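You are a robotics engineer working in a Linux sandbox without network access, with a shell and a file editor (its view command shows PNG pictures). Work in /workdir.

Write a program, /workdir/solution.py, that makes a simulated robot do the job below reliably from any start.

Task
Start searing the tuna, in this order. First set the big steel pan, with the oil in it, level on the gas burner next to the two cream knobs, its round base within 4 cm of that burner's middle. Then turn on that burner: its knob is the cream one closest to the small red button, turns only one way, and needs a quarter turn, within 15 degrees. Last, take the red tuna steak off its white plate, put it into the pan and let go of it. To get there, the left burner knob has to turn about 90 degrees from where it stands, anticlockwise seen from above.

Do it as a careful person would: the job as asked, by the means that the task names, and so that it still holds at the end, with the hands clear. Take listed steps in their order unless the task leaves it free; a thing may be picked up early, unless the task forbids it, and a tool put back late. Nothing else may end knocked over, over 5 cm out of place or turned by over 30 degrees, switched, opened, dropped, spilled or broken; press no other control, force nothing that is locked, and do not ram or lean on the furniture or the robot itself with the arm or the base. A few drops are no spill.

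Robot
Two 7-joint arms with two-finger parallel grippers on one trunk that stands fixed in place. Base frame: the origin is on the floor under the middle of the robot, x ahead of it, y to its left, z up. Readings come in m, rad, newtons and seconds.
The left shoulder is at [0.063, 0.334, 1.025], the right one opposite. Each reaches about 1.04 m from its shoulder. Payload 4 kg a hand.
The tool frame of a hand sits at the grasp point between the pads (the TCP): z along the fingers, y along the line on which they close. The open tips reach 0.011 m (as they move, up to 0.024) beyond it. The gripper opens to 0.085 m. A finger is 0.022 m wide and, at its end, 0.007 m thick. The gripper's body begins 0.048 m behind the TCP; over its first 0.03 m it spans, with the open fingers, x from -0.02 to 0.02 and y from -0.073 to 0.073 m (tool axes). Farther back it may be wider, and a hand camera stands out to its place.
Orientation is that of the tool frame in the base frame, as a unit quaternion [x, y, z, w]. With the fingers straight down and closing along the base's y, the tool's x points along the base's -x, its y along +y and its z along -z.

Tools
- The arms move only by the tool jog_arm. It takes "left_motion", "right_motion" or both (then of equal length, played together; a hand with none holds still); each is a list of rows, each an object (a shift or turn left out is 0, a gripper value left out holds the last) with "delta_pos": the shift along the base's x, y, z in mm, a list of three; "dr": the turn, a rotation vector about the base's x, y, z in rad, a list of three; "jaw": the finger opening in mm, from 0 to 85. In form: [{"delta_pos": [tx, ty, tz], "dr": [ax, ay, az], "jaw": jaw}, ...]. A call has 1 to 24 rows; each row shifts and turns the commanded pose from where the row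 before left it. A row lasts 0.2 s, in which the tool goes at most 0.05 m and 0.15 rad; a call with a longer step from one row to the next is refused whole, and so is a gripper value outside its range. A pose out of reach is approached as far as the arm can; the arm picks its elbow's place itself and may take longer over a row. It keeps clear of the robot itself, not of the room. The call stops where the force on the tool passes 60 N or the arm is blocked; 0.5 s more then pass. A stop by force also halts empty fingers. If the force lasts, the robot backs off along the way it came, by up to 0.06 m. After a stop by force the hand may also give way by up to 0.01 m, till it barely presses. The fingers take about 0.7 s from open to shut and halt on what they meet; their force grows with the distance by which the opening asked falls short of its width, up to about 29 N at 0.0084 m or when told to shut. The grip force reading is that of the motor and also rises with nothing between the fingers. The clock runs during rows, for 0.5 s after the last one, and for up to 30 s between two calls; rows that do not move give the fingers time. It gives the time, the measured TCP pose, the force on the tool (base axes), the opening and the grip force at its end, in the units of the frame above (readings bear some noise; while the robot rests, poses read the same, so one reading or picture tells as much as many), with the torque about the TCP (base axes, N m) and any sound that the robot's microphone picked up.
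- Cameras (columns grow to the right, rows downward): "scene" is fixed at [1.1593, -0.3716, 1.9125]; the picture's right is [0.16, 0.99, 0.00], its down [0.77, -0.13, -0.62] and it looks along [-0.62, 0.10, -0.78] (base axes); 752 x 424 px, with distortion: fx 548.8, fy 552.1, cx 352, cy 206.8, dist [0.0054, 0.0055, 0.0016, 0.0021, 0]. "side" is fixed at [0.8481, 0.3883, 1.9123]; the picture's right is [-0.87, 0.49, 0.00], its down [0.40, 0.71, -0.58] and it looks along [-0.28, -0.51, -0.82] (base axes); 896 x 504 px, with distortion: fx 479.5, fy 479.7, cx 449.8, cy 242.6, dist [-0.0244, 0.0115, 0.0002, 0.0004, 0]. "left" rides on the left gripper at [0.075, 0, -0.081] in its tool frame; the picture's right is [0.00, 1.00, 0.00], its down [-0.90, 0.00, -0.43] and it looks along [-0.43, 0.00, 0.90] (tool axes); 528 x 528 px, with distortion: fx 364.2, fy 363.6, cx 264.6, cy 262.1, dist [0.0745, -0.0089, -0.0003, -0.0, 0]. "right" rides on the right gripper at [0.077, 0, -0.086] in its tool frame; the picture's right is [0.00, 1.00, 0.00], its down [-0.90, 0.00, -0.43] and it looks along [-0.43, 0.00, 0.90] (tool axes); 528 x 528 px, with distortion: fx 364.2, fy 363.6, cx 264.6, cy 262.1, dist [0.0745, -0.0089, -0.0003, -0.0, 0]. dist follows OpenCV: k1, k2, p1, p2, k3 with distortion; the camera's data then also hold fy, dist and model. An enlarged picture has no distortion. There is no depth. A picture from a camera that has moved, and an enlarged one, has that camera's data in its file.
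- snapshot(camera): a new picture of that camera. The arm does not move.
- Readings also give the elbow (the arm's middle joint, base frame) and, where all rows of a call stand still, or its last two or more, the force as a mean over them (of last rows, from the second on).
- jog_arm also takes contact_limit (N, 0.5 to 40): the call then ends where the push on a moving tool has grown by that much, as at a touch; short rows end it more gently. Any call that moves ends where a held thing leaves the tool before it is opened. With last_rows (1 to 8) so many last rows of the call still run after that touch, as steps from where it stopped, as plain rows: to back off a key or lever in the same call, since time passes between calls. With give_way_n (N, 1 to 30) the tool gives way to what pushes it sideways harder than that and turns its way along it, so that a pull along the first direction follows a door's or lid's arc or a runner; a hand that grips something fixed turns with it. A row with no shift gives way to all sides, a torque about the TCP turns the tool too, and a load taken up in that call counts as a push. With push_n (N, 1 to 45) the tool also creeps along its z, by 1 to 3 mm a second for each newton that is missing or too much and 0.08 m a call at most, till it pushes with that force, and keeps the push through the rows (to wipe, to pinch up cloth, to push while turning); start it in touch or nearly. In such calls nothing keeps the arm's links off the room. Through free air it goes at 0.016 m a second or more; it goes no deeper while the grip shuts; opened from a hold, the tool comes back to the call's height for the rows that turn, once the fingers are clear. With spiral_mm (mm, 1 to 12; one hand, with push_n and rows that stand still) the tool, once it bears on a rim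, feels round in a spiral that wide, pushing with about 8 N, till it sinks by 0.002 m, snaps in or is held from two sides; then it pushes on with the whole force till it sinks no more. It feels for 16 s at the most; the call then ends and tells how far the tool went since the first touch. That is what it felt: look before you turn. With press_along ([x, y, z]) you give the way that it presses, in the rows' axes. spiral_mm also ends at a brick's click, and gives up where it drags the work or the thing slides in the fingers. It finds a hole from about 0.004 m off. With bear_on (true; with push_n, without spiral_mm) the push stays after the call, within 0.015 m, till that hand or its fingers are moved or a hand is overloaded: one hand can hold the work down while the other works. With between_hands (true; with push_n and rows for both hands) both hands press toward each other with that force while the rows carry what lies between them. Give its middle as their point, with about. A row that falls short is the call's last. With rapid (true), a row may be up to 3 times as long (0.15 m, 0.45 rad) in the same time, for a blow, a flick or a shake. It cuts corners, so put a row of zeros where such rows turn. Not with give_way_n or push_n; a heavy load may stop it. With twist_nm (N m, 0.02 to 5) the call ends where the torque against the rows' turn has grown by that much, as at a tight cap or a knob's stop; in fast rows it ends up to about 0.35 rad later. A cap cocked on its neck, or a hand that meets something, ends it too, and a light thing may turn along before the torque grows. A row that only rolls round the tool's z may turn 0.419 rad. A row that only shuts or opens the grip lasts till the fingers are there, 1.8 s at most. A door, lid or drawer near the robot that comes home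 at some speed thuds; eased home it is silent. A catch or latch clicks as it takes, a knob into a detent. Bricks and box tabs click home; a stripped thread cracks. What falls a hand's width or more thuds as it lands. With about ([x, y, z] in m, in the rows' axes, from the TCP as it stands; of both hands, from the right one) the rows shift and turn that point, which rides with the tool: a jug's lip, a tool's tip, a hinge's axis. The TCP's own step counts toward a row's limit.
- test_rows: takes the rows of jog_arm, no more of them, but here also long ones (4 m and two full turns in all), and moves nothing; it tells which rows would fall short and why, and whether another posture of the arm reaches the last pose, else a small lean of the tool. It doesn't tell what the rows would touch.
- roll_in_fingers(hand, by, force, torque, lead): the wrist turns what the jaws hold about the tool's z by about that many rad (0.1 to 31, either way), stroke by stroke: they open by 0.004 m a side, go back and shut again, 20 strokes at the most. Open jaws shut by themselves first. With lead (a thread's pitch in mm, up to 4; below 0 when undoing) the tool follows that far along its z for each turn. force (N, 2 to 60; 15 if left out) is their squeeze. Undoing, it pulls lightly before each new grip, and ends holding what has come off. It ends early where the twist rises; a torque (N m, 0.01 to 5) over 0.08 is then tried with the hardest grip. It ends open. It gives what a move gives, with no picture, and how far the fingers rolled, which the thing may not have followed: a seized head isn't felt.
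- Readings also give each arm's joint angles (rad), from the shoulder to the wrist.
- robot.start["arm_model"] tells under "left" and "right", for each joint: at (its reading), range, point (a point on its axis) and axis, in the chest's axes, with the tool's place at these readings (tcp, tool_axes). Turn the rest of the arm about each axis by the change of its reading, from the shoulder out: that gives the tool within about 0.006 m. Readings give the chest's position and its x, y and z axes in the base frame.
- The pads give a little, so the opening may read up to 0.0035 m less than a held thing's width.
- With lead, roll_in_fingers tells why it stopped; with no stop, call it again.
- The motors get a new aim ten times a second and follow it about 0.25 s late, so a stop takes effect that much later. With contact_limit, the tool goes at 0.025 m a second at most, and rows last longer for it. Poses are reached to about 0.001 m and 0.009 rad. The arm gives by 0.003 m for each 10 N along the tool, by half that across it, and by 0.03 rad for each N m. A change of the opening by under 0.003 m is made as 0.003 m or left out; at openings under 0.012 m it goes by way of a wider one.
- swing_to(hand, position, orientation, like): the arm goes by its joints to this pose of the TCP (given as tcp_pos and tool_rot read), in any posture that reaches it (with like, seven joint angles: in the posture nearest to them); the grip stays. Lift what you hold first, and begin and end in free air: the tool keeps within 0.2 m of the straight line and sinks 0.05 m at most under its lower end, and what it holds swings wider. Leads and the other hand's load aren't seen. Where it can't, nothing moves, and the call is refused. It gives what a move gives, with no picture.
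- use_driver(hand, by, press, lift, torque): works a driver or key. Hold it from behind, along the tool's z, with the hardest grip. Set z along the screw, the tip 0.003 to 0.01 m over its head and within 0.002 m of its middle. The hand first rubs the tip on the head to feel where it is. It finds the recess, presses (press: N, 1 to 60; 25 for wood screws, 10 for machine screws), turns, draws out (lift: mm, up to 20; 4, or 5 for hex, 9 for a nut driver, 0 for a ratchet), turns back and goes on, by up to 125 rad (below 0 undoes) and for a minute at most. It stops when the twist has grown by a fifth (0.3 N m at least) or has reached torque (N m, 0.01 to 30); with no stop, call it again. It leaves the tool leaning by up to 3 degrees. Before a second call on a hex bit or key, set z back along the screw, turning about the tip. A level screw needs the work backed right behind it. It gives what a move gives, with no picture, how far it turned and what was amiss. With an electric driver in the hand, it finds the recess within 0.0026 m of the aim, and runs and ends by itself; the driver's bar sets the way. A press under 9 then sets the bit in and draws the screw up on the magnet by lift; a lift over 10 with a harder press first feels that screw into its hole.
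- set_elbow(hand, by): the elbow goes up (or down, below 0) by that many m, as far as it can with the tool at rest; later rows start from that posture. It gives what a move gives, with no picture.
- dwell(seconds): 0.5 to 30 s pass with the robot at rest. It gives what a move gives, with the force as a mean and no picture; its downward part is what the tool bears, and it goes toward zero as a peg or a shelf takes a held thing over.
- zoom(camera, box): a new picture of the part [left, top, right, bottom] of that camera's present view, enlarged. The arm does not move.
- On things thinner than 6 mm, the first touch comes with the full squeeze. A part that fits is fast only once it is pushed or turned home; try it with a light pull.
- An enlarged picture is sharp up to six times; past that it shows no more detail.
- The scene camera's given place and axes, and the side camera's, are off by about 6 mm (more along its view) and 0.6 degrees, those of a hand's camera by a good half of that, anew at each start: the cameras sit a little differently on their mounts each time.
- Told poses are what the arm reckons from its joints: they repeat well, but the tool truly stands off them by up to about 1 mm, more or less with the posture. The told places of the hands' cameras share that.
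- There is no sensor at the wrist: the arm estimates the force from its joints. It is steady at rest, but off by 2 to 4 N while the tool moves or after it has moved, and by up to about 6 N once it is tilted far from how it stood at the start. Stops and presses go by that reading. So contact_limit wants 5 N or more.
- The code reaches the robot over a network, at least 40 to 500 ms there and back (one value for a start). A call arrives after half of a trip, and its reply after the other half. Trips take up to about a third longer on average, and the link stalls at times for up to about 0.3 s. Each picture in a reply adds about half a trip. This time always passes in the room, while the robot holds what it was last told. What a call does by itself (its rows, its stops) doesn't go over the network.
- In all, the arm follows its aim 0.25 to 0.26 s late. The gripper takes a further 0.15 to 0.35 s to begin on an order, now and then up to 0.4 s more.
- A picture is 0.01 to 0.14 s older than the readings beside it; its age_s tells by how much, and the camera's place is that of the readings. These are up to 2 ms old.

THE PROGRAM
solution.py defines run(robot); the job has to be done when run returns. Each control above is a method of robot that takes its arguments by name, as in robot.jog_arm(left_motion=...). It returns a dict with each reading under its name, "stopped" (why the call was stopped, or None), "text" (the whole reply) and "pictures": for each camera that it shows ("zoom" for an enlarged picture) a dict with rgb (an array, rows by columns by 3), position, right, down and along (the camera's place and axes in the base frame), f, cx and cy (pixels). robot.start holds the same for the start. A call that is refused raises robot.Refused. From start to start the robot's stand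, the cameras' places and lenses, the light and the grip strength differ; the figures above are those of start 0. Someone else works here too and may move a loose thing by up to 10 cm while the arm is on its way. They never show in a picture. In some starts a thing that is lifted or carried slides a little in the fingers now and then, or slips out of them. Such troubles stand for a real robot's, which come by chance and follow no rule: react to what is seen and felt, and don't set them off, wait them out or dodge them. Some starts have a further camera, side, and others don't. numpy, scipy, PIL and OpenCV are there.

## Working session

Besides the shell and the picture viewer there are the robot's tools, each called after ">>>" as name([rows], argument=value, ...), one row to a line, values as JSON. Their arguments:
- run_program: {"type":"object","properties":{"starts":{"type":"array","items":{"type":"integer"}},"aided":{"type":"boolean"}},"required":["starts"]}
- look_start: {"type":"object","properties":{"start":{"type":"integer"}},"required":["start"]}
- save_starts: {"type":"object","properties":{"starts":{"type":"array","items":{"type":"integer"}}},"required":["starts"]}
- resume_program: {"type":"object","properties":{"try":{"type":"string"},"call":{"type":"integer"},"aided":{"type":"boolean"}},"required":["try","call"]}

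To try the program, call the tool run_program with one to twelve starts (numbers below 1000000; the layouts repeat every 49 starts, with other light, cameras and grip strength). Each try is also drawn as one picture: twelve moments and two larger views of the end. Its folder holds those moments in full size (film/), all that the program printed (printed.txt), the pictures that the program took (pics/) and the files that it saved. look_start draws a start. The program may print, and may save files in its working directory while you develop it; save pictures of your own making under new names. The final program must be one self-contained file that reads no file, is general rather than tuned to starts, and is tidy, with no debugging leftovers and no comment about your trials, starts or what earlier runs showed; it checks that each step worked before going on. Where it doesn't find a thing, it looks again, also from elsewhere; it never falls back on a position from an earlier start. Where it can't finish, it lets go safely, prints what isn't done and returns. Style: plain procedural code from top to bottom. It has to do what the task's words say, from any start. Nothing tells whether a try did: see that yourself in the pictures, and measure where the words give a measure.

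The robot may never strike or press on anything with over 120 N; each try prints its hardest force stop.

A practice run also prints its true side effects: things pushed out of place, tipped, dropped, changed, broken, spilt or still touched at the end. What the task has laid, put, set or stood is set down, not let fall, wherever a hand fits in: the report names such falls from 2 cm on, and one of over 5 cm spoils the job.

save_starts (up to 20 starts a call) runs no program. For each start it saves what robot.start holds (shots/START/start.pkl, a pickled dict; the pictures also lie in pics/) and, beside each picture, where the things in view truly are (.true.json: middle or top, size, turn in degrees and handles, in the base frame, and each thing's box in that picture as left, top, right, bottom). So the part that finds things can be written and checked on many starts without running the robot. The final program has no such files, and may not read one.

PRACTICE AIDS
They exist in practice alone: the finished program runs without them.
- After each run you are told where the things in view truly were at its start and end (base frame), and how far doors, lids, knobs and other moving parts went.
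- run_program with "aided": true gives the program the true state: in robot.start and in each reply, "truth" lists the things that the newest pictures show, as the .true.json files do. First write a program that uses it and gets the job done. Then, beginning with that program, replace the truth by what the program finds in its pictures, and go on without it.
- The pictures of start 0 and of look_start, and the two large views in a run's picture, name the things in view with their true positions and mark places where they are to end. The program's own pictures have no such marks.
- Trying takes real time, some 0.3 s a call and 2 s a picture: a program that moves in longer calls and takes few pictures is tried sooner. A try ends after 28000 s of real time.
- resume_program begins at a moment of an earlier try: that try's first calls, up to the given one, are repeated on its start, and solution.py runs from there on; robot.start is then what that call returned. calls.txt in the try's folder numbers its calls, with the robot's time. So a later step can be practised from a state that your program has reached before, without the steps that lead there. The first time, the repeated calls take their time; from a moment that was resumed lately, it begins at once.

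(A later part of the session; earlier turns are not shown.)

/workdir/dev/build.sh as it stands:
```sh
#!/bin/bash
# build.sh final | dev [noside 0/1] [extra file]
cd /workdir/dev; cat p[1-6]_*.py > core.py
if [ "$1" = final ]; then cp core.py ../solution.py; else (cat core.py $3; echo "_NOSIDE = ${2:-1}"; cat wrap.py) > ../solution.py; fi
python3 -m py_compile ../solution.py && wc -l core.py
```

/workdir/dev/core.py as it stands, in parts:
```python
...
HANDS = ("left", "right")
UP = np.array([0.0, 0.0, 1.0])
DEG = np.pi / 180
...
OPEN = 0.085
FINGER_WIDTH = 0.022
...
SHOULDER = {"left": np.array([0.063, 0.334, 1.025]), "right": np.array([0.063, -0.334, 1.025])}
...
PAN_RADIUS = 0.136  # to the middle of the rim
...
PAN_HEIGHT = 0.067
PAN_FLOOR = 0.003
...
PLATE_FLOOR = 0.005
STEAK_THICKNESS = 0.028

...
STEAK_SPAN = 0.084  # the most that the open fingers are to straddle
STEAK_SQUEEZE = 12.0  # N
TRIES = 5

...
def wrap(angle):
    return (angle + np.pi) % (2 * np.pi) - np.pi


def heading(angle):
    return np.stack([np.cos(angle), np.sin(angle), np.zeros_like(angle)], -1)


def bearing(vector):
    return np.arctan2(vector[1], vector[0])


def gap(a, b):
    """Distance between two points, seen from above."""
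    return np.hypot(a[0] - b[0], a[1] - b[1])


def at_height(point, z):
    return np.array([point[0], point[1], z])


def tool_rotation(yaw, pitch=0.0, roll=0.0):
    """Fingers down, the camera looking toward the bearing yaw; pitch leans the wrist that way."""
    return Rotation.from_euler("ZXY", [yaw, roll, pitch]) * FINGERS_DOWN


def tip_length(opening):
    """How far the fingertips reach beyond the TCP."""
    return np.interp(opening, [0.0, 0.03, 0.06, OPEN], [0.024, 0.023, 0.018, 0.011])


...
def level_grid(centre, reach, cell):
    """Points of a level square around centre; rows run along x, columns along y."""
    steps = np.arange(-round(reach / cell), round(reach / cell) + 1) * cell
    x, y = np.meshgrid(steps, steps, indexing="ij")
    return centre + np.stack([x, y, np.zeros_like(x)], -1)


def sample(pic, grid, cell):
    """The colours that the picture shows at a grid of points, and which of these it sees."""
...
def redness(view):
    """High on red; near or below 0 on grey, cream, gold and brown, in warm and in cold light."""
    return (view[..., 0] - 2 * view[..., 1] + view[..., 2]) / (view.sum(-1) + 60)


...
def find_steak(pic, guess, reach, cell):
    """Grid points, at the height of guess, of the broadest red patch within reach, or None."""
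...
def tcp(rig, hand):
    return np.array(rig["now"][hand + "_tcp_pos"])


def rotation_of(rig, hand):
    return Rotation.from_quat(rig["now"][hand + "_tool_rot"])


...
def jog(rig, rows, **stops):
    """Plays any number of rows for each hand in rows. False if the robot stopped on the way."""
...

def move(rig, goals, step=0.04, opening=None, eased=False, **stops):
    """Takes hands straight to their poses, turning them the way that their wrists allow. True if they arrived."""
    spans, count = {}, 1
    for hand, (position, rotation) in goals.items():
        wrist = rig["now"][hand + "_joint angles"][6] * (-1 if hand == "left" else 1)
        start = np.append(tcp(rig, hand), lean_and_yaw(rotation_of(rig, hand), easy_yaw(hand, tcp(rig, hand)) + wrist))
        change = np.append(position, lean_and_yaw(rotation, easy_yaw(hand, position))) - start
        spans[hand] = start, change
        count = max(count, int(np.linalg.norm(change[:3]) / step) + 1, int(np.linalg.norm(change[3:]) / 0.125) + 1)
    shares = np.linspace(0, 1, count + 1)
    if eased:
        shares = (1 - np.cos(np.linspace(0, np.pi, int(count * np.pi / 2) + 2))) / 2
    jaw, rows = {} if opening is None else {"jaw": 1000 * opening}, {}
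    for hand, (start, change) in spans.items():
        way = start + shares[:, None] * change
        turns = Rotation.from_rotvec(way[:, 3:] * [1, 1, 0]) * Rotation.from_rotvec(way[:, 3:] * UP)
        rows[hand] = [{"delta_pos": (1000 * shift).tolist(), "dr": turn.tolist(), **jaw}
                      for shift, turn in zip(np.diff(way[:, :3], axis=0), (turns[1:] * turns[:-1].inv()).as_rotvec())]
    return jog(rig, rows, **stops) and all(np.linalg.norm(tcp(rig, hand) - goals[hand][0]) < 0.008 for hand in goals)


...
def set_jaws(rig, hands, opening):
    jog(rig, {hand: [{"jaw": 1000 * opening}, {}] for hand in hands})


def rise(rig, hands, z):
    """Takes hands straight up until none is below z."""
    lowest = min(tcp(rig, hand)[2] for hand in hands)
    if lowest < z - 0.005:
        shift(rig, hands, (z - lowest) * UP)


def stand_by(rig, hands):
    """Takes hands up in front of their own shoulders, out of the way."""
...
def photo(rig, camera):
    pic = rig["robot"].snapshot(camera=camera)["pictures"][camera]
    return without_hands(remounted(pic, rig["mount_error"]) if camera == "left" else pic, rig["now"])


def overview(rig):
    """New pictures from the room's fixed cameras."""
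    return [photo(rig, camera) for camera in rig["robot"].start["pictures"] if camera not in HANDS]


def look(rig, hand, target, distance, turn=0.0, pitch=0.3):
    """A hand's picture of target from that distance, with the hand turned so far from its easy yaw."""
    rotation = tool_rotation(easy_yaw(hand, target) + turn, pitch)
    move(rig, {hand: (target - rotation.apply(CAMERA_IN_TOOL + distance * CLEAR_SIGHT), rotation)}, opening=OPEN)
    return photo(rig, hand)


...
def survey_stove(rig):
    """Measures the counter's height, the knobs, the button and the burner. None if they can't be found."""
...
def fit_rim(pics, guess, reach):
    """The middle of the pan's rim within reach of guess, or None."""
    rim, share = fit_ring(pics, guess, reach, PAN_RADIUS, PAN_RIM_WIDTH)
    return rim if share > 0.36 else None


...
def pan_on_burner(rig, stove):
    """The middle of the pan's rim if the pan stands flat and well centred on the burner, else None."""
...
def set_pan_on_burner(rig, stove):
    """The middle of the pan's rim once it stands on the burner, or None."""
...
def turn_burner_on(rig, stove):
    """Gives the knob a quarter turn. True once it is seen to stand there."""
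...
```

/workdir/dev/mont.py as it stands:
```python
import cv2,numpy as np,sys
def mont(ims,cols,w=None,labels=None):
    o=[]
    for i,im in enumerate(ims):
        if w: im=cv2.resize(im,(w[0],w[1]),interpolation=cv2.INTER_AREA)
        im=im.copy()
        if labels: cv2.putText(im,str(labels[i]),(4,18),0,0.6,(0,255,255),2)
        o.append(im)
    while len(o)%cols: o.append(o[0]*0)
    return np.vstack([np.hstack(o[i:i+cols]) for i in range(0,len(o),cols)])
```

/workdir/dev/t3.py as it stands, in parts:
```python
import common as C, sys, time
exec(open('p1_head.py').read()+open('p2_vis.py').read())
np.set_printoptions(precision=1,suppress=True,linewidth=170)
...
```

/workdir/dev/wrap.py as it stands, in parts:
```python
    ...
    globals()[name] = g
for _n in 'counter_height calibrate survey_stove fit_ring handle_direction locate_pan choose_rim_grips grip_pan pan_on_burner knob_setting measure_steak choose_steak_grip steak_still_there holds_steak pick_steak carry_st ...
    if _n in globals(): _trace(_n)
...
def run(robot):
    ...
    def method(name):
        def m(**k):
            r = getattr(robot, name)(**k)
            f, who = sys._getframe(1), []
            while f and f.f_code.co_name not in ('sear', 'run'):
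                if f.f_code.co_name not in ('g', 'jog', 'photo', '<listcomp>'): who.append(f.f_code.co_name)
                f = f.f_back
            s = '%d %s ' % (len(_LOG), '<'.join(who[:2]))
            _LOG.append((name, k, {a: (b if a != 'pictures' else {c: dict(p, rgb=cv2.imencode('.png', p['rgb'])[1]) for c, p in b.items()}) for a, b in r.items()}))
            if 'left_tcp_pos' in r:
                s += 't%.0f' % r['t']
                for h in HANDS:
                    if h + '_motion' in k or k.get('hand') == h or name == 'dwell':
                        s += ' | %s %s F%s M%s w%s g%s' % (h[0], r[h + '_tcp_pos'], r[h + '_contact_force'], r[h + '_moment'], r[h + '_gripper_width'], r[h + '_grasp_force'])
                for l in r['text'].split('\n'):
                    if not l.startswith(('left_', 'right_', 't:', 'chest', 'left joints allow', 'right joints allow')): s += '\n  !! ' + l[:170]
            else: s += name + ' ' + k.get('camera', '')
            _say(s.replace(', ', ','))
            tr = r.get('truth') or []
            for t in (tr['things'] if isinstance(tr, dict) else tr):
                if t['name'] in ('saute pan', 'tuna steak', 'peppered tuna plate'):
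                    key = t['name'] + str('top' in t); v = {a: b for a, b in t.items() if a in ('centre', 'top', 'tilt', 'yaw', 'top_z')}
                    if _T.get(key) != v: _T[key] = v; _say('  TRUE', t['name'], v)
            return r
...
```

```bash
cd /workdir/dev; cat p6_steak.py | sed -n 1,140p
```

```text
# ---------------------------------------------------------------- step 3: the steak

def measure_steak(rig, stove, guess):
    """The steak's outline, as points at half its thickness, from two views of the left hand; or None."""
    for _ in range(3):
        slanted = look(rig, "left", guess, 0.28, pitch=0.55)
        rough = find_steak(slanted, guess, 0.22, 0.001)
        if rough is None:
            return None
        guess = rough.mean(0)
        upright = look(rig, "left", guess, 0.25, pitch=0.27)
        outline = find_steak(upright, guess, 0.2, 0.001)
        if outline is None:
            return None
        # The steak's middle lies where the two lines of sight cross.
        rays = np.array([outline.mean(0) - upright["position"], slanted["position"] - rough.mean(0)]).T
        baseline = slanted["position"] - upright["position"]
        lengths = np.linalg.lstsq(rays, baseline, rcond=None)[0]
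        outline = upright["position"] + lengths[0] * (outline - upright["position"])
        height = outline[0, 2] - stove["counter"]
        if np.linalg.norm(rays @ lengths - baseline) < 0.006 and 0.0 < height < 0.11:
            return outline
        guess = upright["position"] + rays[:, 0]
    return None


def locate_steak(rig, stove, last_held):
    """The steak's outline, or None. It looks first where the hand last had it, if it has."""
    level = at_height(stove["knob"], stove["counter"] + PLATE_FLOOR + STEAK_THICKNESS / 2)
    if last_held is not None:
        outline = measure_steak(rig, stove, at_height(last_held, level[2]))
        if outline is not None:
            return outline
    stand_by(rig, ["left"])
    patches = [find_steak(pic, level, 0.7, 0.003) for pic in overview(rig)]
    guesses = [patch.mean(0) for patch in patches if patch is not None]
    guesses += [level + [-0.05, y, 0.0] for y in (0.2, 0.4, 0.0, -0.2)]
    for guess in guesses:
        outline = measure_steak(rig, stove, guess)
        if outline is not None:
            return outline
    return None


def choose_steak_grip(stove, rim, outline, failed):
    """The grip nearest the steak's middle that the open fingers can straddle, as (point, bearing); or None.

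    The steak is wider than the gripper, so this is across a lobe, which lies toward the bearing.
    """
    middle, best, least = outline.mean(0), None, np.inf
    fixtures = [(stove["knob"], 0.025), (stove["other_knob"], 0.025), (stove["button"], 0.016)]
    for angle in np.arange(0, 360, 3) * DEG:
        outward, across = heading(angle), heading(angle + np.pi / 2)
        out, side = (outline - middle) @ outward, (outline - middle) @ across
        for offset in np.arange(0.0, out.max() - 0.015, 0.001):
            between = side[np.abs(out - offset) < FINGER_WIDTH / 2]
            if np.ptp(between) <= STEAK_SPAN:
                break
        else:
            continue
        point = middle + offset * outward + (between.min() + between.max()) / 2 * across
        outer = side[out > offset + FINGER_WIDTH / 2]
        taper = max(between.max() - outer.max(), outer.min() - between.min())
        cost = offset + 0.5 * taper + 0.02 * sum(abs(wrap(angle - other)) < 25 * DEG for other in failed)
        for sign in (-1, 1):
            finger, knuckle = point + sign * (OPEN / 2 + 0.005) * across, point + sign * 0.065 * across
            if any(gap(finger, place) < radius + 0.012 for place, radius in fixtures):
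                cost = np.inf
            if min(abs(gap(part, rim) - PAN_RADIUS) for part in (finger, knuckle)) < 0.022:
                cost = np.inf
        if cost < least:
            best, least = (point, angle), cost
    return best


def steak_still_there(rig, outline):
    """Whether what the left hand now sees of the steak fits the outline."""
    pic, middle = photo(rig, "left"), outline.mean(0)
    view, seen = sample(pic, (middle + 0.93 * (outline - middle))[::5, None], 0.002)
    return seen.any() and np.mean(redness(view[seen]) > 0.06) > 0.9


def closing_rows(openings):
    """Rows that take the fingers through these openings while their tips keep their height."""
    return [{"jaw": 1000 * opening, "delta_pos": [0.0, 0.0, 1000 * give]}
            for opening, give in zip(openings[1:], np.diff(tip_length(openings)))] + [{}]


def squeeze_steak(rig, opening):
    """Closes on from that opening in small steps till the soft steak is held just firmly. The new opening."""
    while rig["now"]["left_grasp_force"] < STEAK_SQUEEZE and opening > 0.036:
        jog(rig, {"left": closing_rows([opening, opening - 0.005])})
        opening -= 0.005
    return opening


def holds_steak(rig):
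    """Whether the fingers feel something and the hand's camera sees red between them."""
    between = tcp(rig, "left") + rotation_of(rig, "left").apply(level_grid(np.zeros(3), 0.012, 0.002).reshape(-1, 3))
    view, _ = sample(photo(rig, "left"), between[:, None], 0.002)
    return rig["now"]["left_grasp_force"] > 1.5 and np.mean(redness(view) > 0.06) > 0.15


def pick_steak(rig, stove, outline, point, angle):
    """Grips the steak where it lies. The opening that holds it, or None."""
    yaw = min((angle, angle + np.pi), key=lambda yaw: abs(wrap(yaw - easy_yaw("left", point))))
    rotation = tool_rotation(yaw)
    underside = max(point[2] - 0.75 * STEAK_THICKNESS, stove["counter"])
    low = at_height(point, underside + tip_length(OPEN) + 0.003)
    over = low + (STEAK_THICKNESS + 0.012) * UP
    move(rig, {"left": (at_height(point, max(stove["travel"], over[2])), rotation)}, opening=OPEN)
    if not move(rig, {"left": (over, rotation)}, step=0.02) or not steak_still_there(rig, outline):
        return None
    if not move(rig, {"left": (low, rotation)}, step=0.002, contact_limit=7):
        shift(rig, ["left"], 0.002 * UP)
    if tcp(rig, "left")[2] > low[2] + 0.012:
        return None
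    inward = [{"delta_pos": (-3 * heading(angle)).tolist()}] * 3
    jog(rig, {"left": inward + closing_rows(np.linspace(OPEN, 0.055, 6))})
    opening = squeeze_steak(rig, 0.055)
    return opening if holds_steak(rig) else None


def lay_steak(rig, place, outward, hang):
    """Lowers the drooping steak on an arc about its far edge, so that it comes to lie flat, and lets go."""
    width = rig["now"]["left_gripper_width"]
    low = place + (tip_length(width) + 0.003) * UP
    arc = [low + hang * ((np.cos(angle) - 1) * outward + np.sin(angle) * UP) for angle in np.arange(60, 9, -5) * DEG]
    way = np.vstack([np.linspace(tcp(rig, "left"), arc[0], 7), arc[1:]])
    jog(rig, {"left": [{"delta_pos": (1000 * step).tolist()} for step in np.diff(way, axis=0)]})
    shift(rig, ["left"], low - tcp(rig, "left"), step=0.003, contact_limit=7)
    jog(rig, {"left": closing_rows(np.linspace(width, OPEN, 5))})
    shift(rig, ["left"], 0.012 * outward + 0.004 * UP, step=0.005)


def carry_steak(rig, rim, outline, point, angle, opening):
    """Takes the gripped steak over the rim and lays it in the middle of the pan. False if it is lost on the way."""
    outward = heading(angle)
```

```bash
cd /workdir/dev && cp p6_steak.py old_p6.txt && python3 - <<'E'
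s=open('p1_head.py').read()
s=s.replace('''STEAK_SQUEEZE = 12.0  # N
''','''STEAK_SQUEEZE = 7.0  # N
STEAK_LEAN = 50 * DEG  # the hand leans with the hanging steak, so that it doesn't swivel out of the fingers
CARRY_BEARING = -75 * DEG  # of the held lobe: this keeps the leaning wrist away from the shoulder
''')
open('p1_head.py','w').write(s)

s=open('p3_move.py').read()
s=s.replace('''def move(rig, goals''','''def rows_along(positions, rotations, **jaw):
    """The rows that lead through a series of poses."""
    turns = (rotations[1:] * rotations[:-1].inv()).as_rotvec()
    return [{"delta_pos": (1000 * step).tolist(), "dr": turn.tolist(), **jaw}
            for step, turn in zip(np.diff(positions, axis=0), turns)]


def move(rig, goals''')
a=s.index("        turns = Rotation.from_rotvec(way[:, 3:] * [1, 1, 0])"); b=s.index("    return jog(rig, rows, **stops) and all")
s=s[:a]+'''        rotations = Rotation.from_rotvec(way[:, 3:] * [1, 1, 0]) * Rotation.from_rotvec(way[:, 3:] * UP)
        rows[hand] = rows_along(way[:, :3], rotations, **jaw)
'''+s[b:]
s=s.replace("opening=None, eased=False, **stops):","opening=None, **stops):").replace('''    shares = np.linspace(0, 1, count + 1)
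    if eased:
        shares = (1 - np.cos(np.linspace(0, np.pi, int(count * np.pi / 2) + 2))) / 2
''','').replace("way = start + shares[:, None] * change","way = np.linspace(start, start + change, count + 1)")
open('p3_move.py','w').write(s)
E
cat > p6_steak.py <<'E'


# ---------------------------------------------------------------- step 3: the steak

def measure_steak(rig, stove, guess):
    """The steak's outline, as points a little under its top, from two views of the left hand; or None."""
    for _ in range(3):
        slanted = look(rig, "left", guess, 0.28, pitch=0.55)
        rough = find_steak(slanted, guess, 0.22, 0.001)
        if rough is None:
            return None
        guess = rough.mean(0)
        upright = look(rig, "left", guess, 0.25, pitch=0.27)
        outline = find_steak(upright, guess, 0.2, 0.001)
        if outline is None:
            return None
        # The steak's middle lies where the two lines of sight cross.
        rays = np.array([outline.mean(0) - upright["position"], slanted["position"] - rough.mean(0)]).T
        baseline = slanted["position"] - upright["position"]
        lengths = np.linalg.lstsq(rays, baseline, rcond=None)[0]
        areas = lengths ** 2 * [len(outline), len(rough)]
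        outline = upright["position"] + lengths[0] * (outline - upright["position"])
        alike = np.linalg.norm(rays @ lengths - baseline) < 0.005 and areas.min() > 0.8 * areas.max()
        if alike and 0.008 < outline[0, 2] - stove["counter"] < 0.12:
            return outline
        guess = upright["position"] + rays[:, 0]
    return None


def locate_steak(rig, stove, last_held):
    """The steak's outline, or None. It looks first where the hand last had it, if it has."""
    level = at_height(stove["knob"], stove["counter"] + PLATE_FLOOR + OUTLINE_HEIGHT)
    if last_held is not None:
        outline = measure_steak(rig, stove, at_height(last_held, level[2]))
        if outline is not None:
            return outline
    stand_by(rig, ["left"])
    patches = [find_steak(pic, level, 0.7, 0.003) for pic in overview(rig)]
    guesses = [patch.mean(0) for patch in patches if patch is not None]
    guesses += [level + [-0.05, y, 0.0] for y in (0.2, 0.4, 0.0, -0.2)]
    for guess in guesses:
        outline = measure_steak(rig, stove, guess)
        if outline is not None:
            return outline
    return None


def choose_steak_grip(stove, rim, outline, failed):
    """The grip nearest the steak's middle that the open fingers can straddle, as (point, bearing); or None.

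    The steak is wider than the gripper, so this is across a lobe, which lies toward the bearing.
    """
    middle, best, least = outline.mean(0), None, np.inf
    fixtures = [(stove["knob"], 0.025), (stove["other_knob"], 0.025), (stove["button"], 0.016)]
    for turn in np.arange(-150, 151, 3) * DEG:
        angle = bearing(middle - SHOULDER["left"]) + turn
        outward, across = heading(angle), heading(angle + np.pi / 2)
        out, side = (outline - middle) @ outward, (outline - middle) @ across
        for offset in np.arange(0.0, out.max() - 0.015, 0.001):
            between = side[np.abs(out - offset) < FINGER_WIDTH / 2]
            if np.ptp(between) <= STEAK_SPAN:
                break
        else:
            continue
        point = middle + offset * outward + (between.min() + between.max()) / 2 * across
        outer = side[out > offset + FINGER_WIDTH / 2]
        taper = max(between.max() - outer.max(), outer.min() - between.min())
        cost = offset + 0.5 * taper + 0.002 * abs(turn)
        cost += 0.02 * sum(abs(wrap(angle - other)) < 25 * DEG for other in failed)
        for sign in (-1, 1):
            finger, knuckle = point + sign * (OPEN / 2 + 0.005) * across, point + sign * 0.065 * across
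            if any(gap(finger, place) < radius + 0.02 for place, radius in fixtures):
                cost = np.inf
            if min(abs(gap(part, rim) - PAN_RADIUS) for part in (finger, knuckle, point + 0.08 * outward)) < 0.025:
                cost = np.inf
        if cost < least:
            best, least = (point, angle), cost
    return best


def steak_still_there(rig, outline):
    """Whether what the left hand now sees of the steak fits the outline."""
    pic, middle = photo(rig, "left"), outline.mean(0)
    view, seen = sample(pic, (middle + 0.93 * (outline - middle))[::5, None], 0.002)
    return seen.any() and np.mean(redness(view[seen]) > 0.025) > 0.9


def holds_steak(rig, pic):
    """Whether the fingers feel something and the hand's picture shows red between them."""
    between = tcp(rig, "left") + rotation_of(rig, "left").apply(level_grid(np.zeros(3), 0.012, 0.002).reshape(-1, 3))
    view, _ = sample(pic, between[:, None], 0.002)
    return rig["now"]["left_grasp_force"] > 1.5 and np.mean(redness(view) > 0.025) > 0.15


def closing_rows(openings):
    """Rows that take the fingers through these openings while their tips keep their height."""
    return [{"jaw": 1000 * opening, "delta_pos": [0.0, 0.0, 1000 * give]}
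            for opening, give in zip(openings[1:], np.diff(tip_length(openings)))] + [{}]


def grip_steak(rig, stove, outline, point, angle):
    """Slides the fingertips along the plate onto a lobe of the steak and squeezes it. True if it is held."""
    outward, rotation = heading(angle), tool_rotation(angle + np.pi)
    low = at_height(point + 0.013 * outward, max(point[2] - OUTLINE_HEIGHT, stove["counter"]) + tip_length(OPEN))
    over = low + (STEAK_THICKNESS + 0.012) * UP
    move(rig, {"left": (at_height(over, max(stove["travel"], over[2])), rotation)}, opening=OPEN)
    if not move(rig, {"left": (over, rotation)}, step=0.02) or not steak_still_there(rig, outline):
        return False
    if move(rig, {"left": (low + 0.01 * UP, rotation)}, step=0.005, contact_limit=7):
        move(rig, {"left": (low - 0.006 * UP, rotation)}, step=0.0015, contact_limit=6)
    if tcp(rig, "left")[2] > low[2] + 0.012:
        return False
    opening = 0.052
    slide = [{"delta_pos": [0.0, 0.0, 0.7]}] + [{"delta_pos": (-4 * outward).tolist()}] * 5 + [{}]
    jog(rig, {"left": slide + closing_rows(np.linspace(OPEN, opening, 8))})
    while rig["now"]["left_grasp_force"] < STEAK_SQUEEZE and opening > 0.025:
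        jog(rig, {"left": closing_rows([opening, opening - 0.005])})
        opening -= 0.005
    return holds_steak(rig, photo(rig, "left"))


def tipping_poses(edge, length, height, angles, leans):
    """Poses of a hand that holds the steak at that length and height from its far edge and tips it about that edge."""
    reach, lift = length * np.cos(leans) - height * np.sin(leans), length * np.sin(leans) + height * np.cos(leans)
    rotations = Rotation.concatenate([tool_rotation(angle + np.pi, lean) for angle, lean in zip(angles, leans)])
    return edge + reach[:, None] * heading(angles) + lift[:, None] * UP, rotations


def carry_steak(rig, rim, outline, point, angle):
    """Tips the gripped steak up, takes it over the rim and lays it in the pan. False if it is lost on the way."""
    length = np.max((point - outline) @ heading(angle))
    height = tip_length(rig["now"]["left_gripper_width"]) + 0.003
    count = max(12, int(abs(CARRY_BEARING - angle) / 0.08))
    edge = tcp(rig, "left") - length * heading(angle) - height * UP
    tipping_up = tipping_poses(edge, length, height, *np.linspace([angle, 0.0], [CARRY_BEARING, STEAK_LEAN], count + 1).T)
    if not jog(rig, {"left": rows_along(*tipping_up)}) or np.linalg.norm(tcp(rig, "left") - tipping_up[0][-1]) > 0.01:
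        return False

    outward = heading(CARRY_BEARING)
    edge = (gap(point, outline.mean(0)) - length) * outward + (PAN_FLOOR - PAN_HEIGHT) * UP
    way, rotations = tipping_poses(edge, length, height, np.full(13, CARRY_BEARING), np.linspace(STEAK_LEAN, 0.0, 13))
    way[:, 2] += np.linspace(0.012, 0.0, 13)
    above = at_height(way[0], length + 0.025)
    shift(rig, ["left"], (rim + above - tcp(rig, "left")) * UP, step=0.025, eased=True)
    if not holds_steak(rig, photo(rig, "left")):
        return False
    for _ in range(3):
        arrived = shift(rig, ["left"], rim + above - tcp(rig, "left"), step=0.04, eased=True)
        pic = photo(rig, "left")
        if not holds_steak(rig, pic):
            return False
        seen = fit_rim([pic], rim, 0.13)
        if seen is not None and gap(seen, rim) > 0.02:
            rim = seen
        elif arrived:
            break
    else:
        return False

    if not shift(rig, ["left"], rim + way[0] - tcp(rig, "left"), step=0.02, eased=True):
        return False
    release = [{"jaw": 1000 * OPEN}, {"delta_pos": (10 * outward + 4 * UP).tolist()}]
    return jog(rig, {"left": rows_along(way, rotations) + [{}] + release + [{"delta_pos": [0.0, 0.0, 26.0]}] * 4})


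def let_go(rig, hands):
    """Lowers what the hands may still hold until it rests on something, and opens them."""
    holding = [hand for hand in hands if rig["now"][hand + "_grasp_force"] > 2]
    if holding:
        shift(rig, holding, -0.2 * UP, step=0.004, contact_limit=7)
    if any(rig["now"][hand + "_gripper_width"] < OPEN - 0.005 for hand in hands):
        set_jaws(rig, hands, OPEN)


def lies_in_pan(outline, rim):
    inside = np.linalg.norm((outline - rim)[:, :2], axis=1).max() < PAN_RADIUS
    return inside and outline[0, 2] < rim[2] - PAN_HEIGHT + PAN_FLOOR + 2 * OUTLINE_HEIGHT


def searing(rig, stove):
    """Whether one look from beside the stove shows the pan on its burner and the steak well within it."""
    level = stove["burner"] + PAN_HEIGHT * UP
    pic = look(rig, "left", level, 0.38, pitch=0.7)
    rim = fit_rim([pic], level, 0.13)
    outline = find_steak(pic, stove["burner"] + (PAN_FLOOR + OUTLINE_HEIGHT) * UP, 0.22, 0.001)
    return rim is not None and gap(rim, level) < 0.028 and outline is not None and lies_in_pan(outline, rim)


def put_steak_in_pan(rig, stove, rim):
    """True once the steak is seen to lie in the pan, and the pan to stand on the burner still."""
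    last_held, failed = None, []
    for attempt in range(TRIES + 1):
        outline = locate_steak(rig, stove, last_held)
        if outline is None:
            return False
        if lies_in_pan(outline, rim):
            return pan_on_burner(rig, stove) is not None or set_pan_on_burner(rig, stove) is not None
        grip = choose_steak_grip(stove, rim, outline, failed)
        if grip is None or attempt == TRIES:
            return False
        gripped = grip_steak(rig, stove, outline, *grip)
        if not gripped and tcp(rig, "left")[2] < grip[0][2] + OUTLINE_HEIGHT:
            failed.append(grip[1])
        laid = gripped and carry_steak(rig, rim, outline, *grip)
        last_held = tcp(rig, "left")
        let_go(rig, ["left"])
        rise(rig, ["left"], stove["travel"])
        if laid and searing(rig, stove):
            return True


# ---------------------------------------------------------------- the job

def sear(rig, steps):
    """Does the steps in their order and strikes each off the list once it is seen to be done."""
    stove = survey_stove(rig)
    if stove is None:
        return
    rim = set_pan_on_burner(rig, stove)
    if rim is None:
        return
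    steps.pop(0)
    if not turn_burner_on(rig, stove):
        return
    steps.pop(0)
    if put_steak_in_pan(rig, stove, rim):
        steps.pop(0)


def run(robot):
    rig = {"robot": robot, "now": robot.start, "mount_error": np.zeros(6)}
    steps = ["set the pan on the burner", "turn the burner on", "put the tuna into the pan on the burner"]
    try:
        sear(rig, steps)
    except robot.Refused as refusal:
        print("The robot refused a call:", refusal)
    if steps:
        print("Not done: " + "; ".join(steps))
        let_go(rig, HANDS)
        stand_by(rig, HANDS)
    else:
        print("Done: the tuna lies in the pan on the lit burner.")
E
sed -i 's/^STEAK_THICKNESS = 0.028$/STEAK_THICKNESS = 0.028\nOUTLINE_HEIGHT = 0.021  # of the outline that the steak shows from above, over its underside/' p1_head.py
sed -i 's/pick_steak carry_steak lies_in_pan/grip_steak carry_steak lies_in_pan searing/' wrap.py
python3 - <<'E'
s=open('wrap.py').read()
s=s.replace("s += ' | %s %s F%s M%s w%s g%s' % (h[0], r[h + '_tcp_pos'], r[h + '_contact_force'], r[h + '_moment'],","s += ' | %s %s F%s q%s w%s g%s' % (h[0], r[h + '_tcp_pos'], r[h + '_contact_force'], np.round(r[h + '_joint angles'],1).tolist(),")
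open('wrap.py','w').write(s)
E
cat > dry.py <<'E'

# dry run: ends over the pan, before the steak meets the oil
class _End(Exception): pass
_shift = shift
def shift(rig, hands, by, step=0.02, eased=False, **stops):
    import sys
    if sys._getframe(1).f_code.co_name == 'carry_steak' and by[2] < -0.04: raise _End()
    return _shift(rig, hands, by, step, eased, **stops)
_sear = sear
def sear(rig, steps):
    try: _sear(rig, steps)
    except _End: steps.clear(); print('dry end')
E
./build.sh dev 1 dry.py; python3 -c "
import scipy; print(scipy.__version__)
from core import *
p,r=tipping_poses(np.zeros(3),.085,.022,*np.linspace([-.36,0],[CARRY_BEARING,STEAK_LEAN],13).T); print(p[[0,-1]].round(3), r[-1].apply(UP), max(np.linalg.norm(x['dr']) for x in rows_along(p,r)))"
```

```text
910 core.py
1.16.1
[[ 0.08  -0.03   0.022]
 [ 0.01  -0.036  0.079]] [ 0.19826689 -0.73994211 -0.64278761] 0.10742380257410092
```

>>> run_program(starts=[0,1,3,4], aided=true)

```text
start 0: the program ran to its end; ended at 136 s after 75 calls; force stops 0; side effects: tuna is still touched; picture: runs/015_start0/film.png
truly, at the start (base frame, m): saute pan middle [0.457, -0.456, 0.993], turned -142.0 degrees; left burner top [0.543, -0.137, 0.932], turned -90.0 degrees; left burner knob middle [0.605, 0.075, 0.926], turned to 0.0 degrees (shut 0.0, open 180.0); tuna steak middle [0.571, 0.285, 0.928]; saute pan top [0.535, -0.395, 0.935], turned -90.0 degrees; right burner knob middle [0.485, 0.075, 0.926], turned to 0.0 degrees (shut 0.0, open 180.0); burner grate middle [0.543, -0.137, 0.92], turned -89.0 degrees; drip bowl middle [0.543, -0.137, 0.893], turned -90.0 degrees; peppered tuna plate middle [0.565, 0.285, 0.922], turned -70.0 degrees
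truly, at the end (base frame, m): saute pan middle [0.468, -0.205, 0.993], turned -142.0 degrees; left burner top [0.543, -0.137, 0.932], turned -90.0 degrees; left burner knob middle [0.605, 0.075, 0.926], turned to 89.5 degrees (shut 0.0, open 180.0); tuna steak middle [0.531, -0.116, 1.073]; saute pan top [0.546, -0.144, 0.935], turned -90.0 degrees; burner grate middle [0.543, -0.137, 0.92], turned -89.0 degrees; drip bowl middle [0.543, -0.137, 0.893], turned -90.0 degrees; right burner knob middle [0.485, 0.075, 0.926], turned to 0.0 degrees (shut 0.0, open 180.0); pilot igniter button middle [0.692, 0.075, 0.923], slid to -0.0 (shut 0.0, open 0.005); tongs middle [0.79, -0.085, 0.925], turned -86.0 degrees; burner grate middle [0.543, -0.421, 0.92], turned -90.0 degrees; drip bowl middle [0.543, -0.421, 0.893], turned -90.0 degrees; timer dial middle [0.82, 0.174, 0.941], turned to 0.0 degrees (shut 0.0, open 240.0); turner middle [0.83, -0.4, 0.92], turned 96.0 degrees
truly, parts that move: left burner knob turns from 0 (shut) to 180 (open) degrees: 0 at the start, 0 to 89.5 on the way, 89.5 at the end; right burner knob turns from 0 (shut) to 180 (open) degrees: 0 at the start, 0 to 0 on the way, 0 at the end; pilot igniter button slides from 0 (shut) to 5 (open) mm: -0 at the start, -0 to -0 on the way, -0 at the end; timer dial turns from 0 (shut) to 240 (open) degrees: 0 at the start, 0 to 0 on the way, 0 at the end; timer start button slides from 0 (shut) to 2 (open) mm: -0 at the start, -0 to -0 on the way, -0 at the end; top island drawer slides from 0 (shut) to 475 (open) mm: 0 at the start, 0 to 0 on the way, 0 at the end; oven mode dial turns from 0 (shut) to 270 (open) degrees: 0 at the start, 0 to 0 on the way, 0 at the end
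dry end
Done: the tuna lies in the pan on the lit burner.

start 1: the program ran to its end; ended at 137 s after 74 calls; force stops 0; side effects: tuna is still touched; picture: runs/015_start1/film.png
truly, at the start (base frame, m): saute pan middle [0.358, -0.356, 0.993], turned -142.0 degrees; left burner top [0.443, -0.037, 0.932], turned -90.0 degrees; left burner knob middle [0.505, 0.175, 0.926], turned to 0.0 degrees (shut 0.0, open 180.0); tuna steak middle [0.471, 0.385, 0.928]; saute pan top [0.435, -0.295, 0.935], turned -90.0 degrees; right burner knob middle [0.385, 0.175, 0.926], turned to 0.0 degrees (shut 0.0, open 180.0); burner grate middle [0.443, -0.037, 0.92], turned -89.0 degrees; burner grate middle [0.443, -0.321, 0.92], turned -90.0 degrees; drip bowl middle [0.443, -0.037, 0.893], turned -90.0 degrees; drip bowl middle [0.443, -0.321, 0.893], turned -90.0 degrees; pilot igniter button middle [0.592, 0.175, 0.923], slid to -0.0 (shut 0.0, open 0.005); peppered tuna plate middle [0.465, 0.385, 0.922], turned -70.0 degrees
truly, at the end (base frame, m): saute pan middle [0.368, -0.103, 0.993], turned -142.0 degrees; left burner top [0.443, -0.037, 0.932], turned -90.0 degrees; left burner knob middle [0.505, 0.175, 0.926], turned to 90.1 degrees (shut 0.0, open 180.0); tuna steak middle [0.435, -0.014, 1.075]; saute pan top [0.446, -0.043, 0.935], turned -90.0 degrees; burner grate middle [0.443, -0.037, 0.92], turned -89.0 degrees; drip bowl middle [0.443, -0.037, 0.893], turned -90.0 degrees; right burner knob middle [0.385, 0.175, 0.926], turned to 0.0 degrees (shut 0.0, open 180.0); burner grate middle [0.443, -0.321, 0.92], turned -90.0 degrees; pilot igniter button middle [0.592, 0.175, 0.923], slid to -0.0 (shut 0.0, open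 0.005); tongs middle [0.69, 0.015, 0.925], turned -86.0 degrees; drip bowl middle [0.443, -0.321, 0.893], turned -90.0 degrees; timer dial middle [0.72, 0.274, 0.941], turned to 0.0 degrees (shut 0.0, open 240.0); turner middle [0.73, -0.3, 0.92], turned 96.0 degrees
truly, parts that move: left burner knob turns from 0 (shut) to 180 (open) degrees: 0 at the start, 0 to 90.1 on the way, 90.1 at the end; right burner knob turns from 0 (shut) to 180 (open) degrees: 0 at the start, 0 to 0 on the way, 0 at the end; pilot igniter button slides from 0 (shut) to 5 (open) mm: -0 at the start, -0 to -0 on the way, -0 at the end; timer dial turns from 0 (shut) to 240 (open) degrees: 0 at the start, 0 to 0 on the way, 0 at the end; timer start button slides from 0 (shut) to 2 (open) mm: -0 at the start, -0 to -0 on the way, -0 at the end
dry end
Done: the tuna lies in the pan on the lit burner.

start 3: the program ran to its end; ended at 121 s after 74 calls; force stops 0; side effects: tuna is still touched; picture: runs/015_start3/film.png
truly, at the start (base frame, m): saute pan middle [0.457, -0.406, 0.993], turned -142.0 degrees; left burner top [0.543, -0.087, 0.932], turned -90.0 degrees; left burner knob middle [0.605, 0.125, 0.926], turned to 0.0 degrees (shut 0.0, open 180.0); tuna steak middle [0.571, 0.335, 0.928]; saute pan top [0.535, -0.345, 0.935], turned -90.0 degrees; right burner knob middle [0.485, 0.125, 0.926], turned to 0.0 degrees (shut 0.0, open 180.0); burner grate middle [0.543, -0.087, 0.92], turned -89.0 degrees; drip bowl middle [0.543, -0.087, 0.893], turned -90.0 degrees; burner grate middle [0.543, -0.371, 0.92], turned -90.0 degrees; peppered tuna plate middle [0.565, 0.335, 0.922], turned -70.0 degrees
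truly, at the end (base frame, m): saute pan middle [0.471, -0.156, 0.993], turned -142.0 degrees; left burner top [0.543, -0.087, 0.932], turned -90.0 degrees; left burner knob middle [0.605, 0.125, 0.926], turned to 90.1 degrees (shut 0.0, open 180.0); tuna steak middle [0.535, -0.067, 1.076]; saute pan top [0.548, -0.095, 0.935], turned -90.0 degrees; burner grate middle [0.543, -0.087, 0.92], turned -89.0 degrees; drip bowl middle [0.543, -0.087, 0.893], turned -90.0 degrees; right burner knob middle [0.485, 0.125, 0.926], turned to 0.0 degrees (shut 0.0, open 180.0); pilot igniter button middle [0.692, 0.125, 0.923], slid to -0.0 (shut 0.0, open 0.005); tongs middle [0.79, -0.035, 0.925], turned -86.0 degrees; burner grate middle [0.543, -0.371, 0.92], turned -90.0 degrees; drip bowl middle [0.543, -0.371, 0.893], turned -90.0 degrees; timer dial middle [0.82, 0.224, 0.941], turned to 0.0 degrees (shut 0.0, open 240.0); turner middle [0.83, -0.35, 0.92], turned 96.0 degrees
truly, parts that move: left burner knob turns from 0 (shut) to 180 (open) degrees: 0 at the start, 0 to 90.1 on the way, 90.1 at the end; right burner knob turns from 0 (shut) to 180 (open) degrees: 0 at the start, 0 to 0 on the way, 0 at the end; pilot igniter button slides from 0 (shut) to 5 (open) mm: -0 at the start, -0 to -0 on the way, -0 at the end; timer dial turns from 0 (shut) to 240 (open) degrees: 0 at the start, 0 to 0 on the way, 0 at the end; timer start button slides from 0 (shut) to 2 (open) mm: -0 at the start, -0 to -0 on the way, -0 at the end; top island drawer slides from 0 (shut) to 475 (open) mm: 0 at the start, 0 to 0 on the way, 0 at the end; oven mode dial turns from 0 (shut) to 270 (open) degrees: 0 at the start, 0 to 0 on the way, 0 at the end
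dry end
Done: the tuna lies in the pan on the lit burner.

start 4: the program ran to its end; ended at 147 s after 76 calls; force stops 0; side effects: tuna is still touched; picture: runs/015_start4/film.png
truly, at the start (base frame, m): saute pan middle [0.408, -0.356, 0.993], turned -142.0 degrees; left burner top [0.493, -0.037, 0.932], turned -90.0 degrees; left burner knob middle [0.555, 0.175, 0.926], turned to 0.0 degrees (shut 0.0, open 180.0); tuna steak middle [0.521, 0.385, 0.928]; saute pan top [0.485, -0.295, 0.935], turned -90.0 degrees; right burner knob middle [0.435, 0.175, 0.926], turned to 0.0 degrees (shut 0.0, open 180.0); burner grate middle [0.493, -0.037, 0.92], turned -89.0 degrees; burner grate middle [0.493, -0.321, 0.92], turned -90.0 degrees; drip bowl middle [0.493, -0.037, 0.893], turned -90.0 degrees; drip bowl middle [0.493, -0.321, 0.893], turned -90.0 degrees; peppered tuna plate middle [0.515, 0.385, 0.922], turned -70.0 degrees; pilot igniter button middle [0.642, 0.175, 0.923], slid to -0.0 (shut 0.0, open 0.005)
truly, at the end (base frame, m): saute pan middle [0.417, -0.102, 0.993], turned -142.0 degrees; left burner top [0.493, -0.037, 0.932], turned -90.0 degrees; left burner knob middle [0.555, 0.175, 0.926], turned to 90.0 degrees (shut 0.0, open 180.0); tuna steak middle [0.484, -0.012, 1.074]; saute pan top [0.495, -0.042, 0.935], turned -90.0 degrees; burner grate middle [0.493, -0.037, 0.92], turned -89.0 degrees; drip bowl middle [0.493, -0.037, 0.893], turned -90.0 degrees; right burner knob middle [0.435, 0.175, 0.926], turned to 0.0 degrees (shut 0.0, open 180.0); pilot igniter button middle [0.642, 0.175, 0.923], slid to -0.0 (shut 0.0, open 0.005); tongs middle [0.74, 0.015, 0.925], turned -86.0 degrees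; burner grate middle [0.493, -0.321, 0.92], turned -90.0 degrees; drip bowl middle [0.493, -0.321, 0.893], turned -90.0 degrees; timer dial middle [0.77, 0.274, 0.941], turned to 0.0 degrees (shut 0.0, open 240.0); turner middle [0.78, -0.3, 0.92], turned 96.0 degrees
truly, parts that move: left burner knob turns from 0 (shut) to 180 (open) degrees: 0 at the start, 0 to 90 on the way, 90 at the end; right burner knob turns from 0 (shut) to 180 (open) degrees: 0 at the start, 0 to 0 on the way, 0 at the end; pilot igniter button slides from 0 (shut) to 5 (open) mm: -0 at the start, -0 to -0 on the way, -0 at the end; timer dial turns from 0 (shut) to 240 (open) degrees: 0 at the start, 0 to 0 on the way, 0 at the end; timer start button slides from 0 (shut) to 2 (open) mm: -0 at the start, -0 to -0 on the way, -0 at the end; oven mode dial turns from 0 (shut) to 270 (open) degrees: 0 at the start, 0 to 0 on the way, 0 at the end
dry end
Done: the tuna lies in the pan on the lit burner.
```

```bash
cd /workdir/runs; ls -d 01[5-9]*; for d in 01[5-8]*; do echo == $d; stat -c %y $d/log.pkl; grep "!!\|  = " $d/log.txt | grep -v "fit_ring\|calibrate\|counter_h\|as much as\|choose_rim\|handle_dir" | cut -c1-190; done
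```

```text
015_start0
015_start1
015_start3
015_start4
== 015_start0
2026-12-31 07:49:23.667105999 +0000
  = survey_stove {counter:0.9105 knob:[0.6041, 0.0743, 0.946] other_knob:[0.4846, 0.0735, 0.946] button:[0.6877, 0.0743, 0.9285] off:3.1390 burner:[0.5444, -0.1391, 0.9325] travel:1.0605}
  = locate_pan ([0.5334, -0.3931, 0.9995], 3.8223)
  = grip_pan [0.5329, -0.3931, 0.9995]
  = pan_on_burner [0.5439, -0.1441, 0.9995]
  = knob_setting 0.0076
  !! heard: click
  = knob_setting 1.5679
  = measure_steak pts9902@[0.5681, 0.2848, 0.9341]
  = lies_in_pan False
  = choose_steak_grip ([0.5969, 0.2757, 0.9341], -0.4113)
  = steak_still_there True
  = holds_steak True
  = grip_steak True
  = holds_steak True
  = holds_steak True
== 015_start1
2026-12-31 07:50:02.955107656 +0000
  = survey_stove {counter:0.9101 knob:[0.5042, 0.175, 0.9456] other_knob:[0.3848, 0.1751, 0.9456] button:[0.5886, 0.1763, 0.9281] off:3.1405 burner:[0.4455, -0.037, 0.9321] travel:1.0601}
  = locate_pan ([0.4335, -0.292, 0.9991], 3.8572)
  = grip_pan [0.434, -0.293, 0.9991]
  = pan_on_burner [0.446, -0.042, 0.9991]
  = knob_setting -0.0020
  !! heard: click
  = knob_setting 1.5697
  = measure_steak pts10034@[0.4687, 0.3854, 0.9339]
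  = lies_in_pan False
  = choose_steak_grip ([0.4974, 0.3763, 0.9339], -0.3977)
  = steak_still_there True
  = holds_steak True
  = grip_steak True
  = holds_steak True
  = holds_steak True
== 015_start3
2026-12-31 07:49:13.243105559 +0000
  = survey_stove {counter:0.9108 knob:[0.6047, 0.124, 0.9463] other_knob:[0.4848, 0.1235, 0.9463] button:[0.6892, 0.1238, 0.9288] off:-3.1353 burner:[0.5448, -0.0892, 0.9328] travel:1.0608}
  = locate_pan ([0.5298, -0.3422, 0.9998], 3.8135)
  = grip_pan [0.5308, -0.3432, 0.9998]
  = pan_on_burner [0.5463, -0.0952, 0.9998]
  = knob_setting -0.0083
  !! heard: click
  = knob_setting 1.5629
  = measure_steak pts10106@[0.5698, 0.3346, 0.9333]
  = lies_in_pan False
  = choose_steak_grip ([0.5994, 0.3247, 0.9333], -0.4177)
  = steak_still_there True
  = holds_steak True
  = grip_steak True
  = holds_steak True
  = holds_steak True
== 015_start4
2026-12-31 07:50:26.047108630 +0000
  = survey_stove {counter:0.9098 knob:[0.5549, 0.1755, 0.9453] other_knob:[0.4355, 0.1756, 0.9453] button:[0.6399, 0.1757, 0.9278] off:-3.1418 burner:[0.4962, -0.0375, 0.9318] travel:1.0598}
  = locate_pan ([0.4852, -0.2945, 0.9988], 3.8397)
  = grip_pan [0.4852, -0.2945, 0.9988]
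  = pan_on_burner [0.4952, -0.0405, 0.9988]
  = knob_setting 0.0010
  !! heard: click
  = knob_setting 1.5682
  = measure_steak pts10005@[0.5191, 0.3865, 0.9339]
  = lies_in_pan False
  = choose_steak_grip ([0.5473, 0.3791, 0.9339], -0.3567)
  = steak_still_there True
  = holds_steak True
  = grip_steak True
  = holds_steak True
  = holds_steak True
```

```bash
cd /workdir/runs; for d in 015_start1 015_start3; do echo == $d; sed -n '/choose_steak/,$p' $d/log.txt | grep -v "snapshot\|  = holds" | cut -c1-170; done; cd ../dev; python3 - <<'E'
from common import *
ims=[]
for s in (0,1,3,4):
    lg=pickle.load(open(f'/workdir/runs/015_start{s}/log.pkl','rb'))
    ps=[r['pictures']['left'] for n,k,r in lg if n=='snapshot' and k['camera']=='left']
    ims+=[np.ascontiguousarray(cv2.imdecode(p['rgb'],1)[...,::-1]) for p in (ps[-3],ps[-1])]
cv2.imwrite('/tmp/a.png',mont(ims,4,(330,330)))
E
```

```text
== 015_start1
  = choose_steak_grip ([0.4974, 0.3763, 0.9339], -0.3977)
63 move<grip_steak t113 | l [0.5105,0.3704,1.0599] F[-0.8,-0.8,0.2] q[0.0,0.3,0.2,1.4,-0.1,1.4,0.5] w0.0851 g0.1
64 move<grip_steak t115 | l [0.5091,0.3717,0.9641] F[-0.2,0.8,-0.9] q[0.0,0.4,0.1,1.6,-0.1,1.1,0.6] w0.0851 g0.1
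  = steak_still_there True
66 move<grip_steak t118 | l [0.5087,0.3708,0.9339] F[-0.8,0.1,0.8] q[0.0,0.4,0.1,1.7,-0.1,1.0,0.6] w0.0851 g0.0
67 move<grip_steak t120 | l [0.5097,0.371,0.9253] F[-0.2,0.3,1.8] q[0.0,0.5,0.1,1.7,-0.1,1.0,0.6] w0.0851 g0.0
  !! stopped in row 10 (left hand): the force on the tool changed by as much as was asked; the commanded pose now lies on the row's line,as far along as the tool got
68 grip_steak<put_steak_in_pan t126 | l [0.4908,0.3786,0.935] F[-0.5,0.0,0.8] q[-0.0,0.4,0.1,1.7,-0.1,1.0,0.6] w0.0541 g11.2
  TRUE tuna steak {'centre': [0.459, 0.388, 0.93], 'top_z': 0.948}
  TRUE peppered tuna plate {'centre': [0.464, 0.385, 0.922], 'yaw': -70.0, 'tilt': 0}
  = grip_steak True
70 carry_steak<put_steak_in_pan t129 | l [0.4231,0.3752,0.991] F[-1.2,-0.3,-0.4] q[-1.0,0.5,-0.3,1.9,-0.7,1.3,2.3] w0.0535 g10.2
  TRUE tuna steak {'centre': [0.415, 0.392, 0.963], 'top_z': 1.023}
71 shift<shift t132 | l [0.4235,0.3754,1.107] F[-1.7,1.2,-4.8] q[-1.0,0.3,-0.3,1.7,-0.7,1.6,2.1] w0.0535 g10.2
  TRUE tuna steak {'centre': [0.417, 0.388, 1.074], 'top_z': 1.14}
  TRUE tuna steak {'centre': [0.417, 0.388, 1.074], 'top_z': 1.139}
73 shift<shift t137 | l [0.4409,-0.0263,1.1078] F[1.1,1.1,-2.2] q[-0.2,0.2,-0.7,1.9,-0.9,0.7,1.4] w0.0535 g10.0
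  TRUE tuna steak {'centre': [0.435, -0.014, 1.075], 'top_z': 1.14}
  = fit_ring ([0.447, -0.041, 0.9991], 0.7832)
== 015_start3
  = choose_steak_grip ([0.5994, 0.3247, 0.9333], -0.4177)
63 move<grip_steak t99 | l [0.6126,0.3181,1.0608] F[2.7,-1.1,-0.2] q[0.2,0.6,0.4,1.0,-0.2,1.6,0.5] w0.0851 g0.1
64 move<grip_steak t101 | l [0.6105,0.3206,0.9633] F[0.7,-0.6,-1.0] q[0.2,0.6,0.4,1.2,-0.2,1.3,0.6] w0.0851 g0.1
  = steak_still_there True
66 move<grip_steak t103 | l [0.6114,0.3191,0.933] F[1.2,0.4,1.2] q[0.2,0.7,0.4,1.3,-0.3,1.2,0.6] w0.0851 g0.1
67 move<grip_steak t106 | l [0.612,0.3191,0.9255] F[0.6,0.8,1.2] q[0.2,0.7,0.4,1.3,-0.3,1.2,0.6] w0.0851 g0.3
  !! stopped in row 10 (left hand): the force on the tool changed by as much as was asked; the commanded pose now lies on the row's line,as far along as the tool got
68 grip_steak<put_steak_in_pan t110 | l [0.5931,0.3274,0.9353] F[0.8,-0.4,0.9] q[0.2,0.6,0.4,1.4,-0.2,1.2,0.6] w0.0525 g12.4
  TRUE tuna steak {'centre': [0.561, 0.338, 0.93], 'top_z': 0.949}
  TRUE peppered tuna plate {'centre': [0.564, 0.335, 0.922], 'yaw': -70.0, 'tilt': 0}
  = grip_steak True
70 carry_steak<put_steak_in_pan t114 | l [0.5252,0.3246,0.9909] F[1.9,-2.3,-2.6] q[-0.6,0.5,-0.1,1.7,-0.8,1.3,2.2] w0.052 g11.8
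  TRUE tuna steak {'centre': [0.516, 0.342, 0.963], 'top_z': 1.023}
71 shift<shift t117 | l [0.5245,0.3252,1.1101] F[0.3,-2.0,-5.8] q[-0.5,0.4,-0.1,1.5,-0.8,1.5,2.0] w0.052 g11.1
  TRUE tuna steak {'centre': [0.517, 0.338, 1.077], 'top_z': 1.142}
73 shift<shift t121 | l [0.5421,-0.0797,1.1099] F[-1.2,-0.2,-3.7] q[0.2,0.4,-0.3,1.5,-0.8,0.8,1.3] w0.052 g11.6
  TRUE tuna steak {'centre': [0.535, -0.067, 1.076], 'top_z': 1.142}
  = fit_ring ([0.5483, -0.0942, 0.9998], 0.7234)
```

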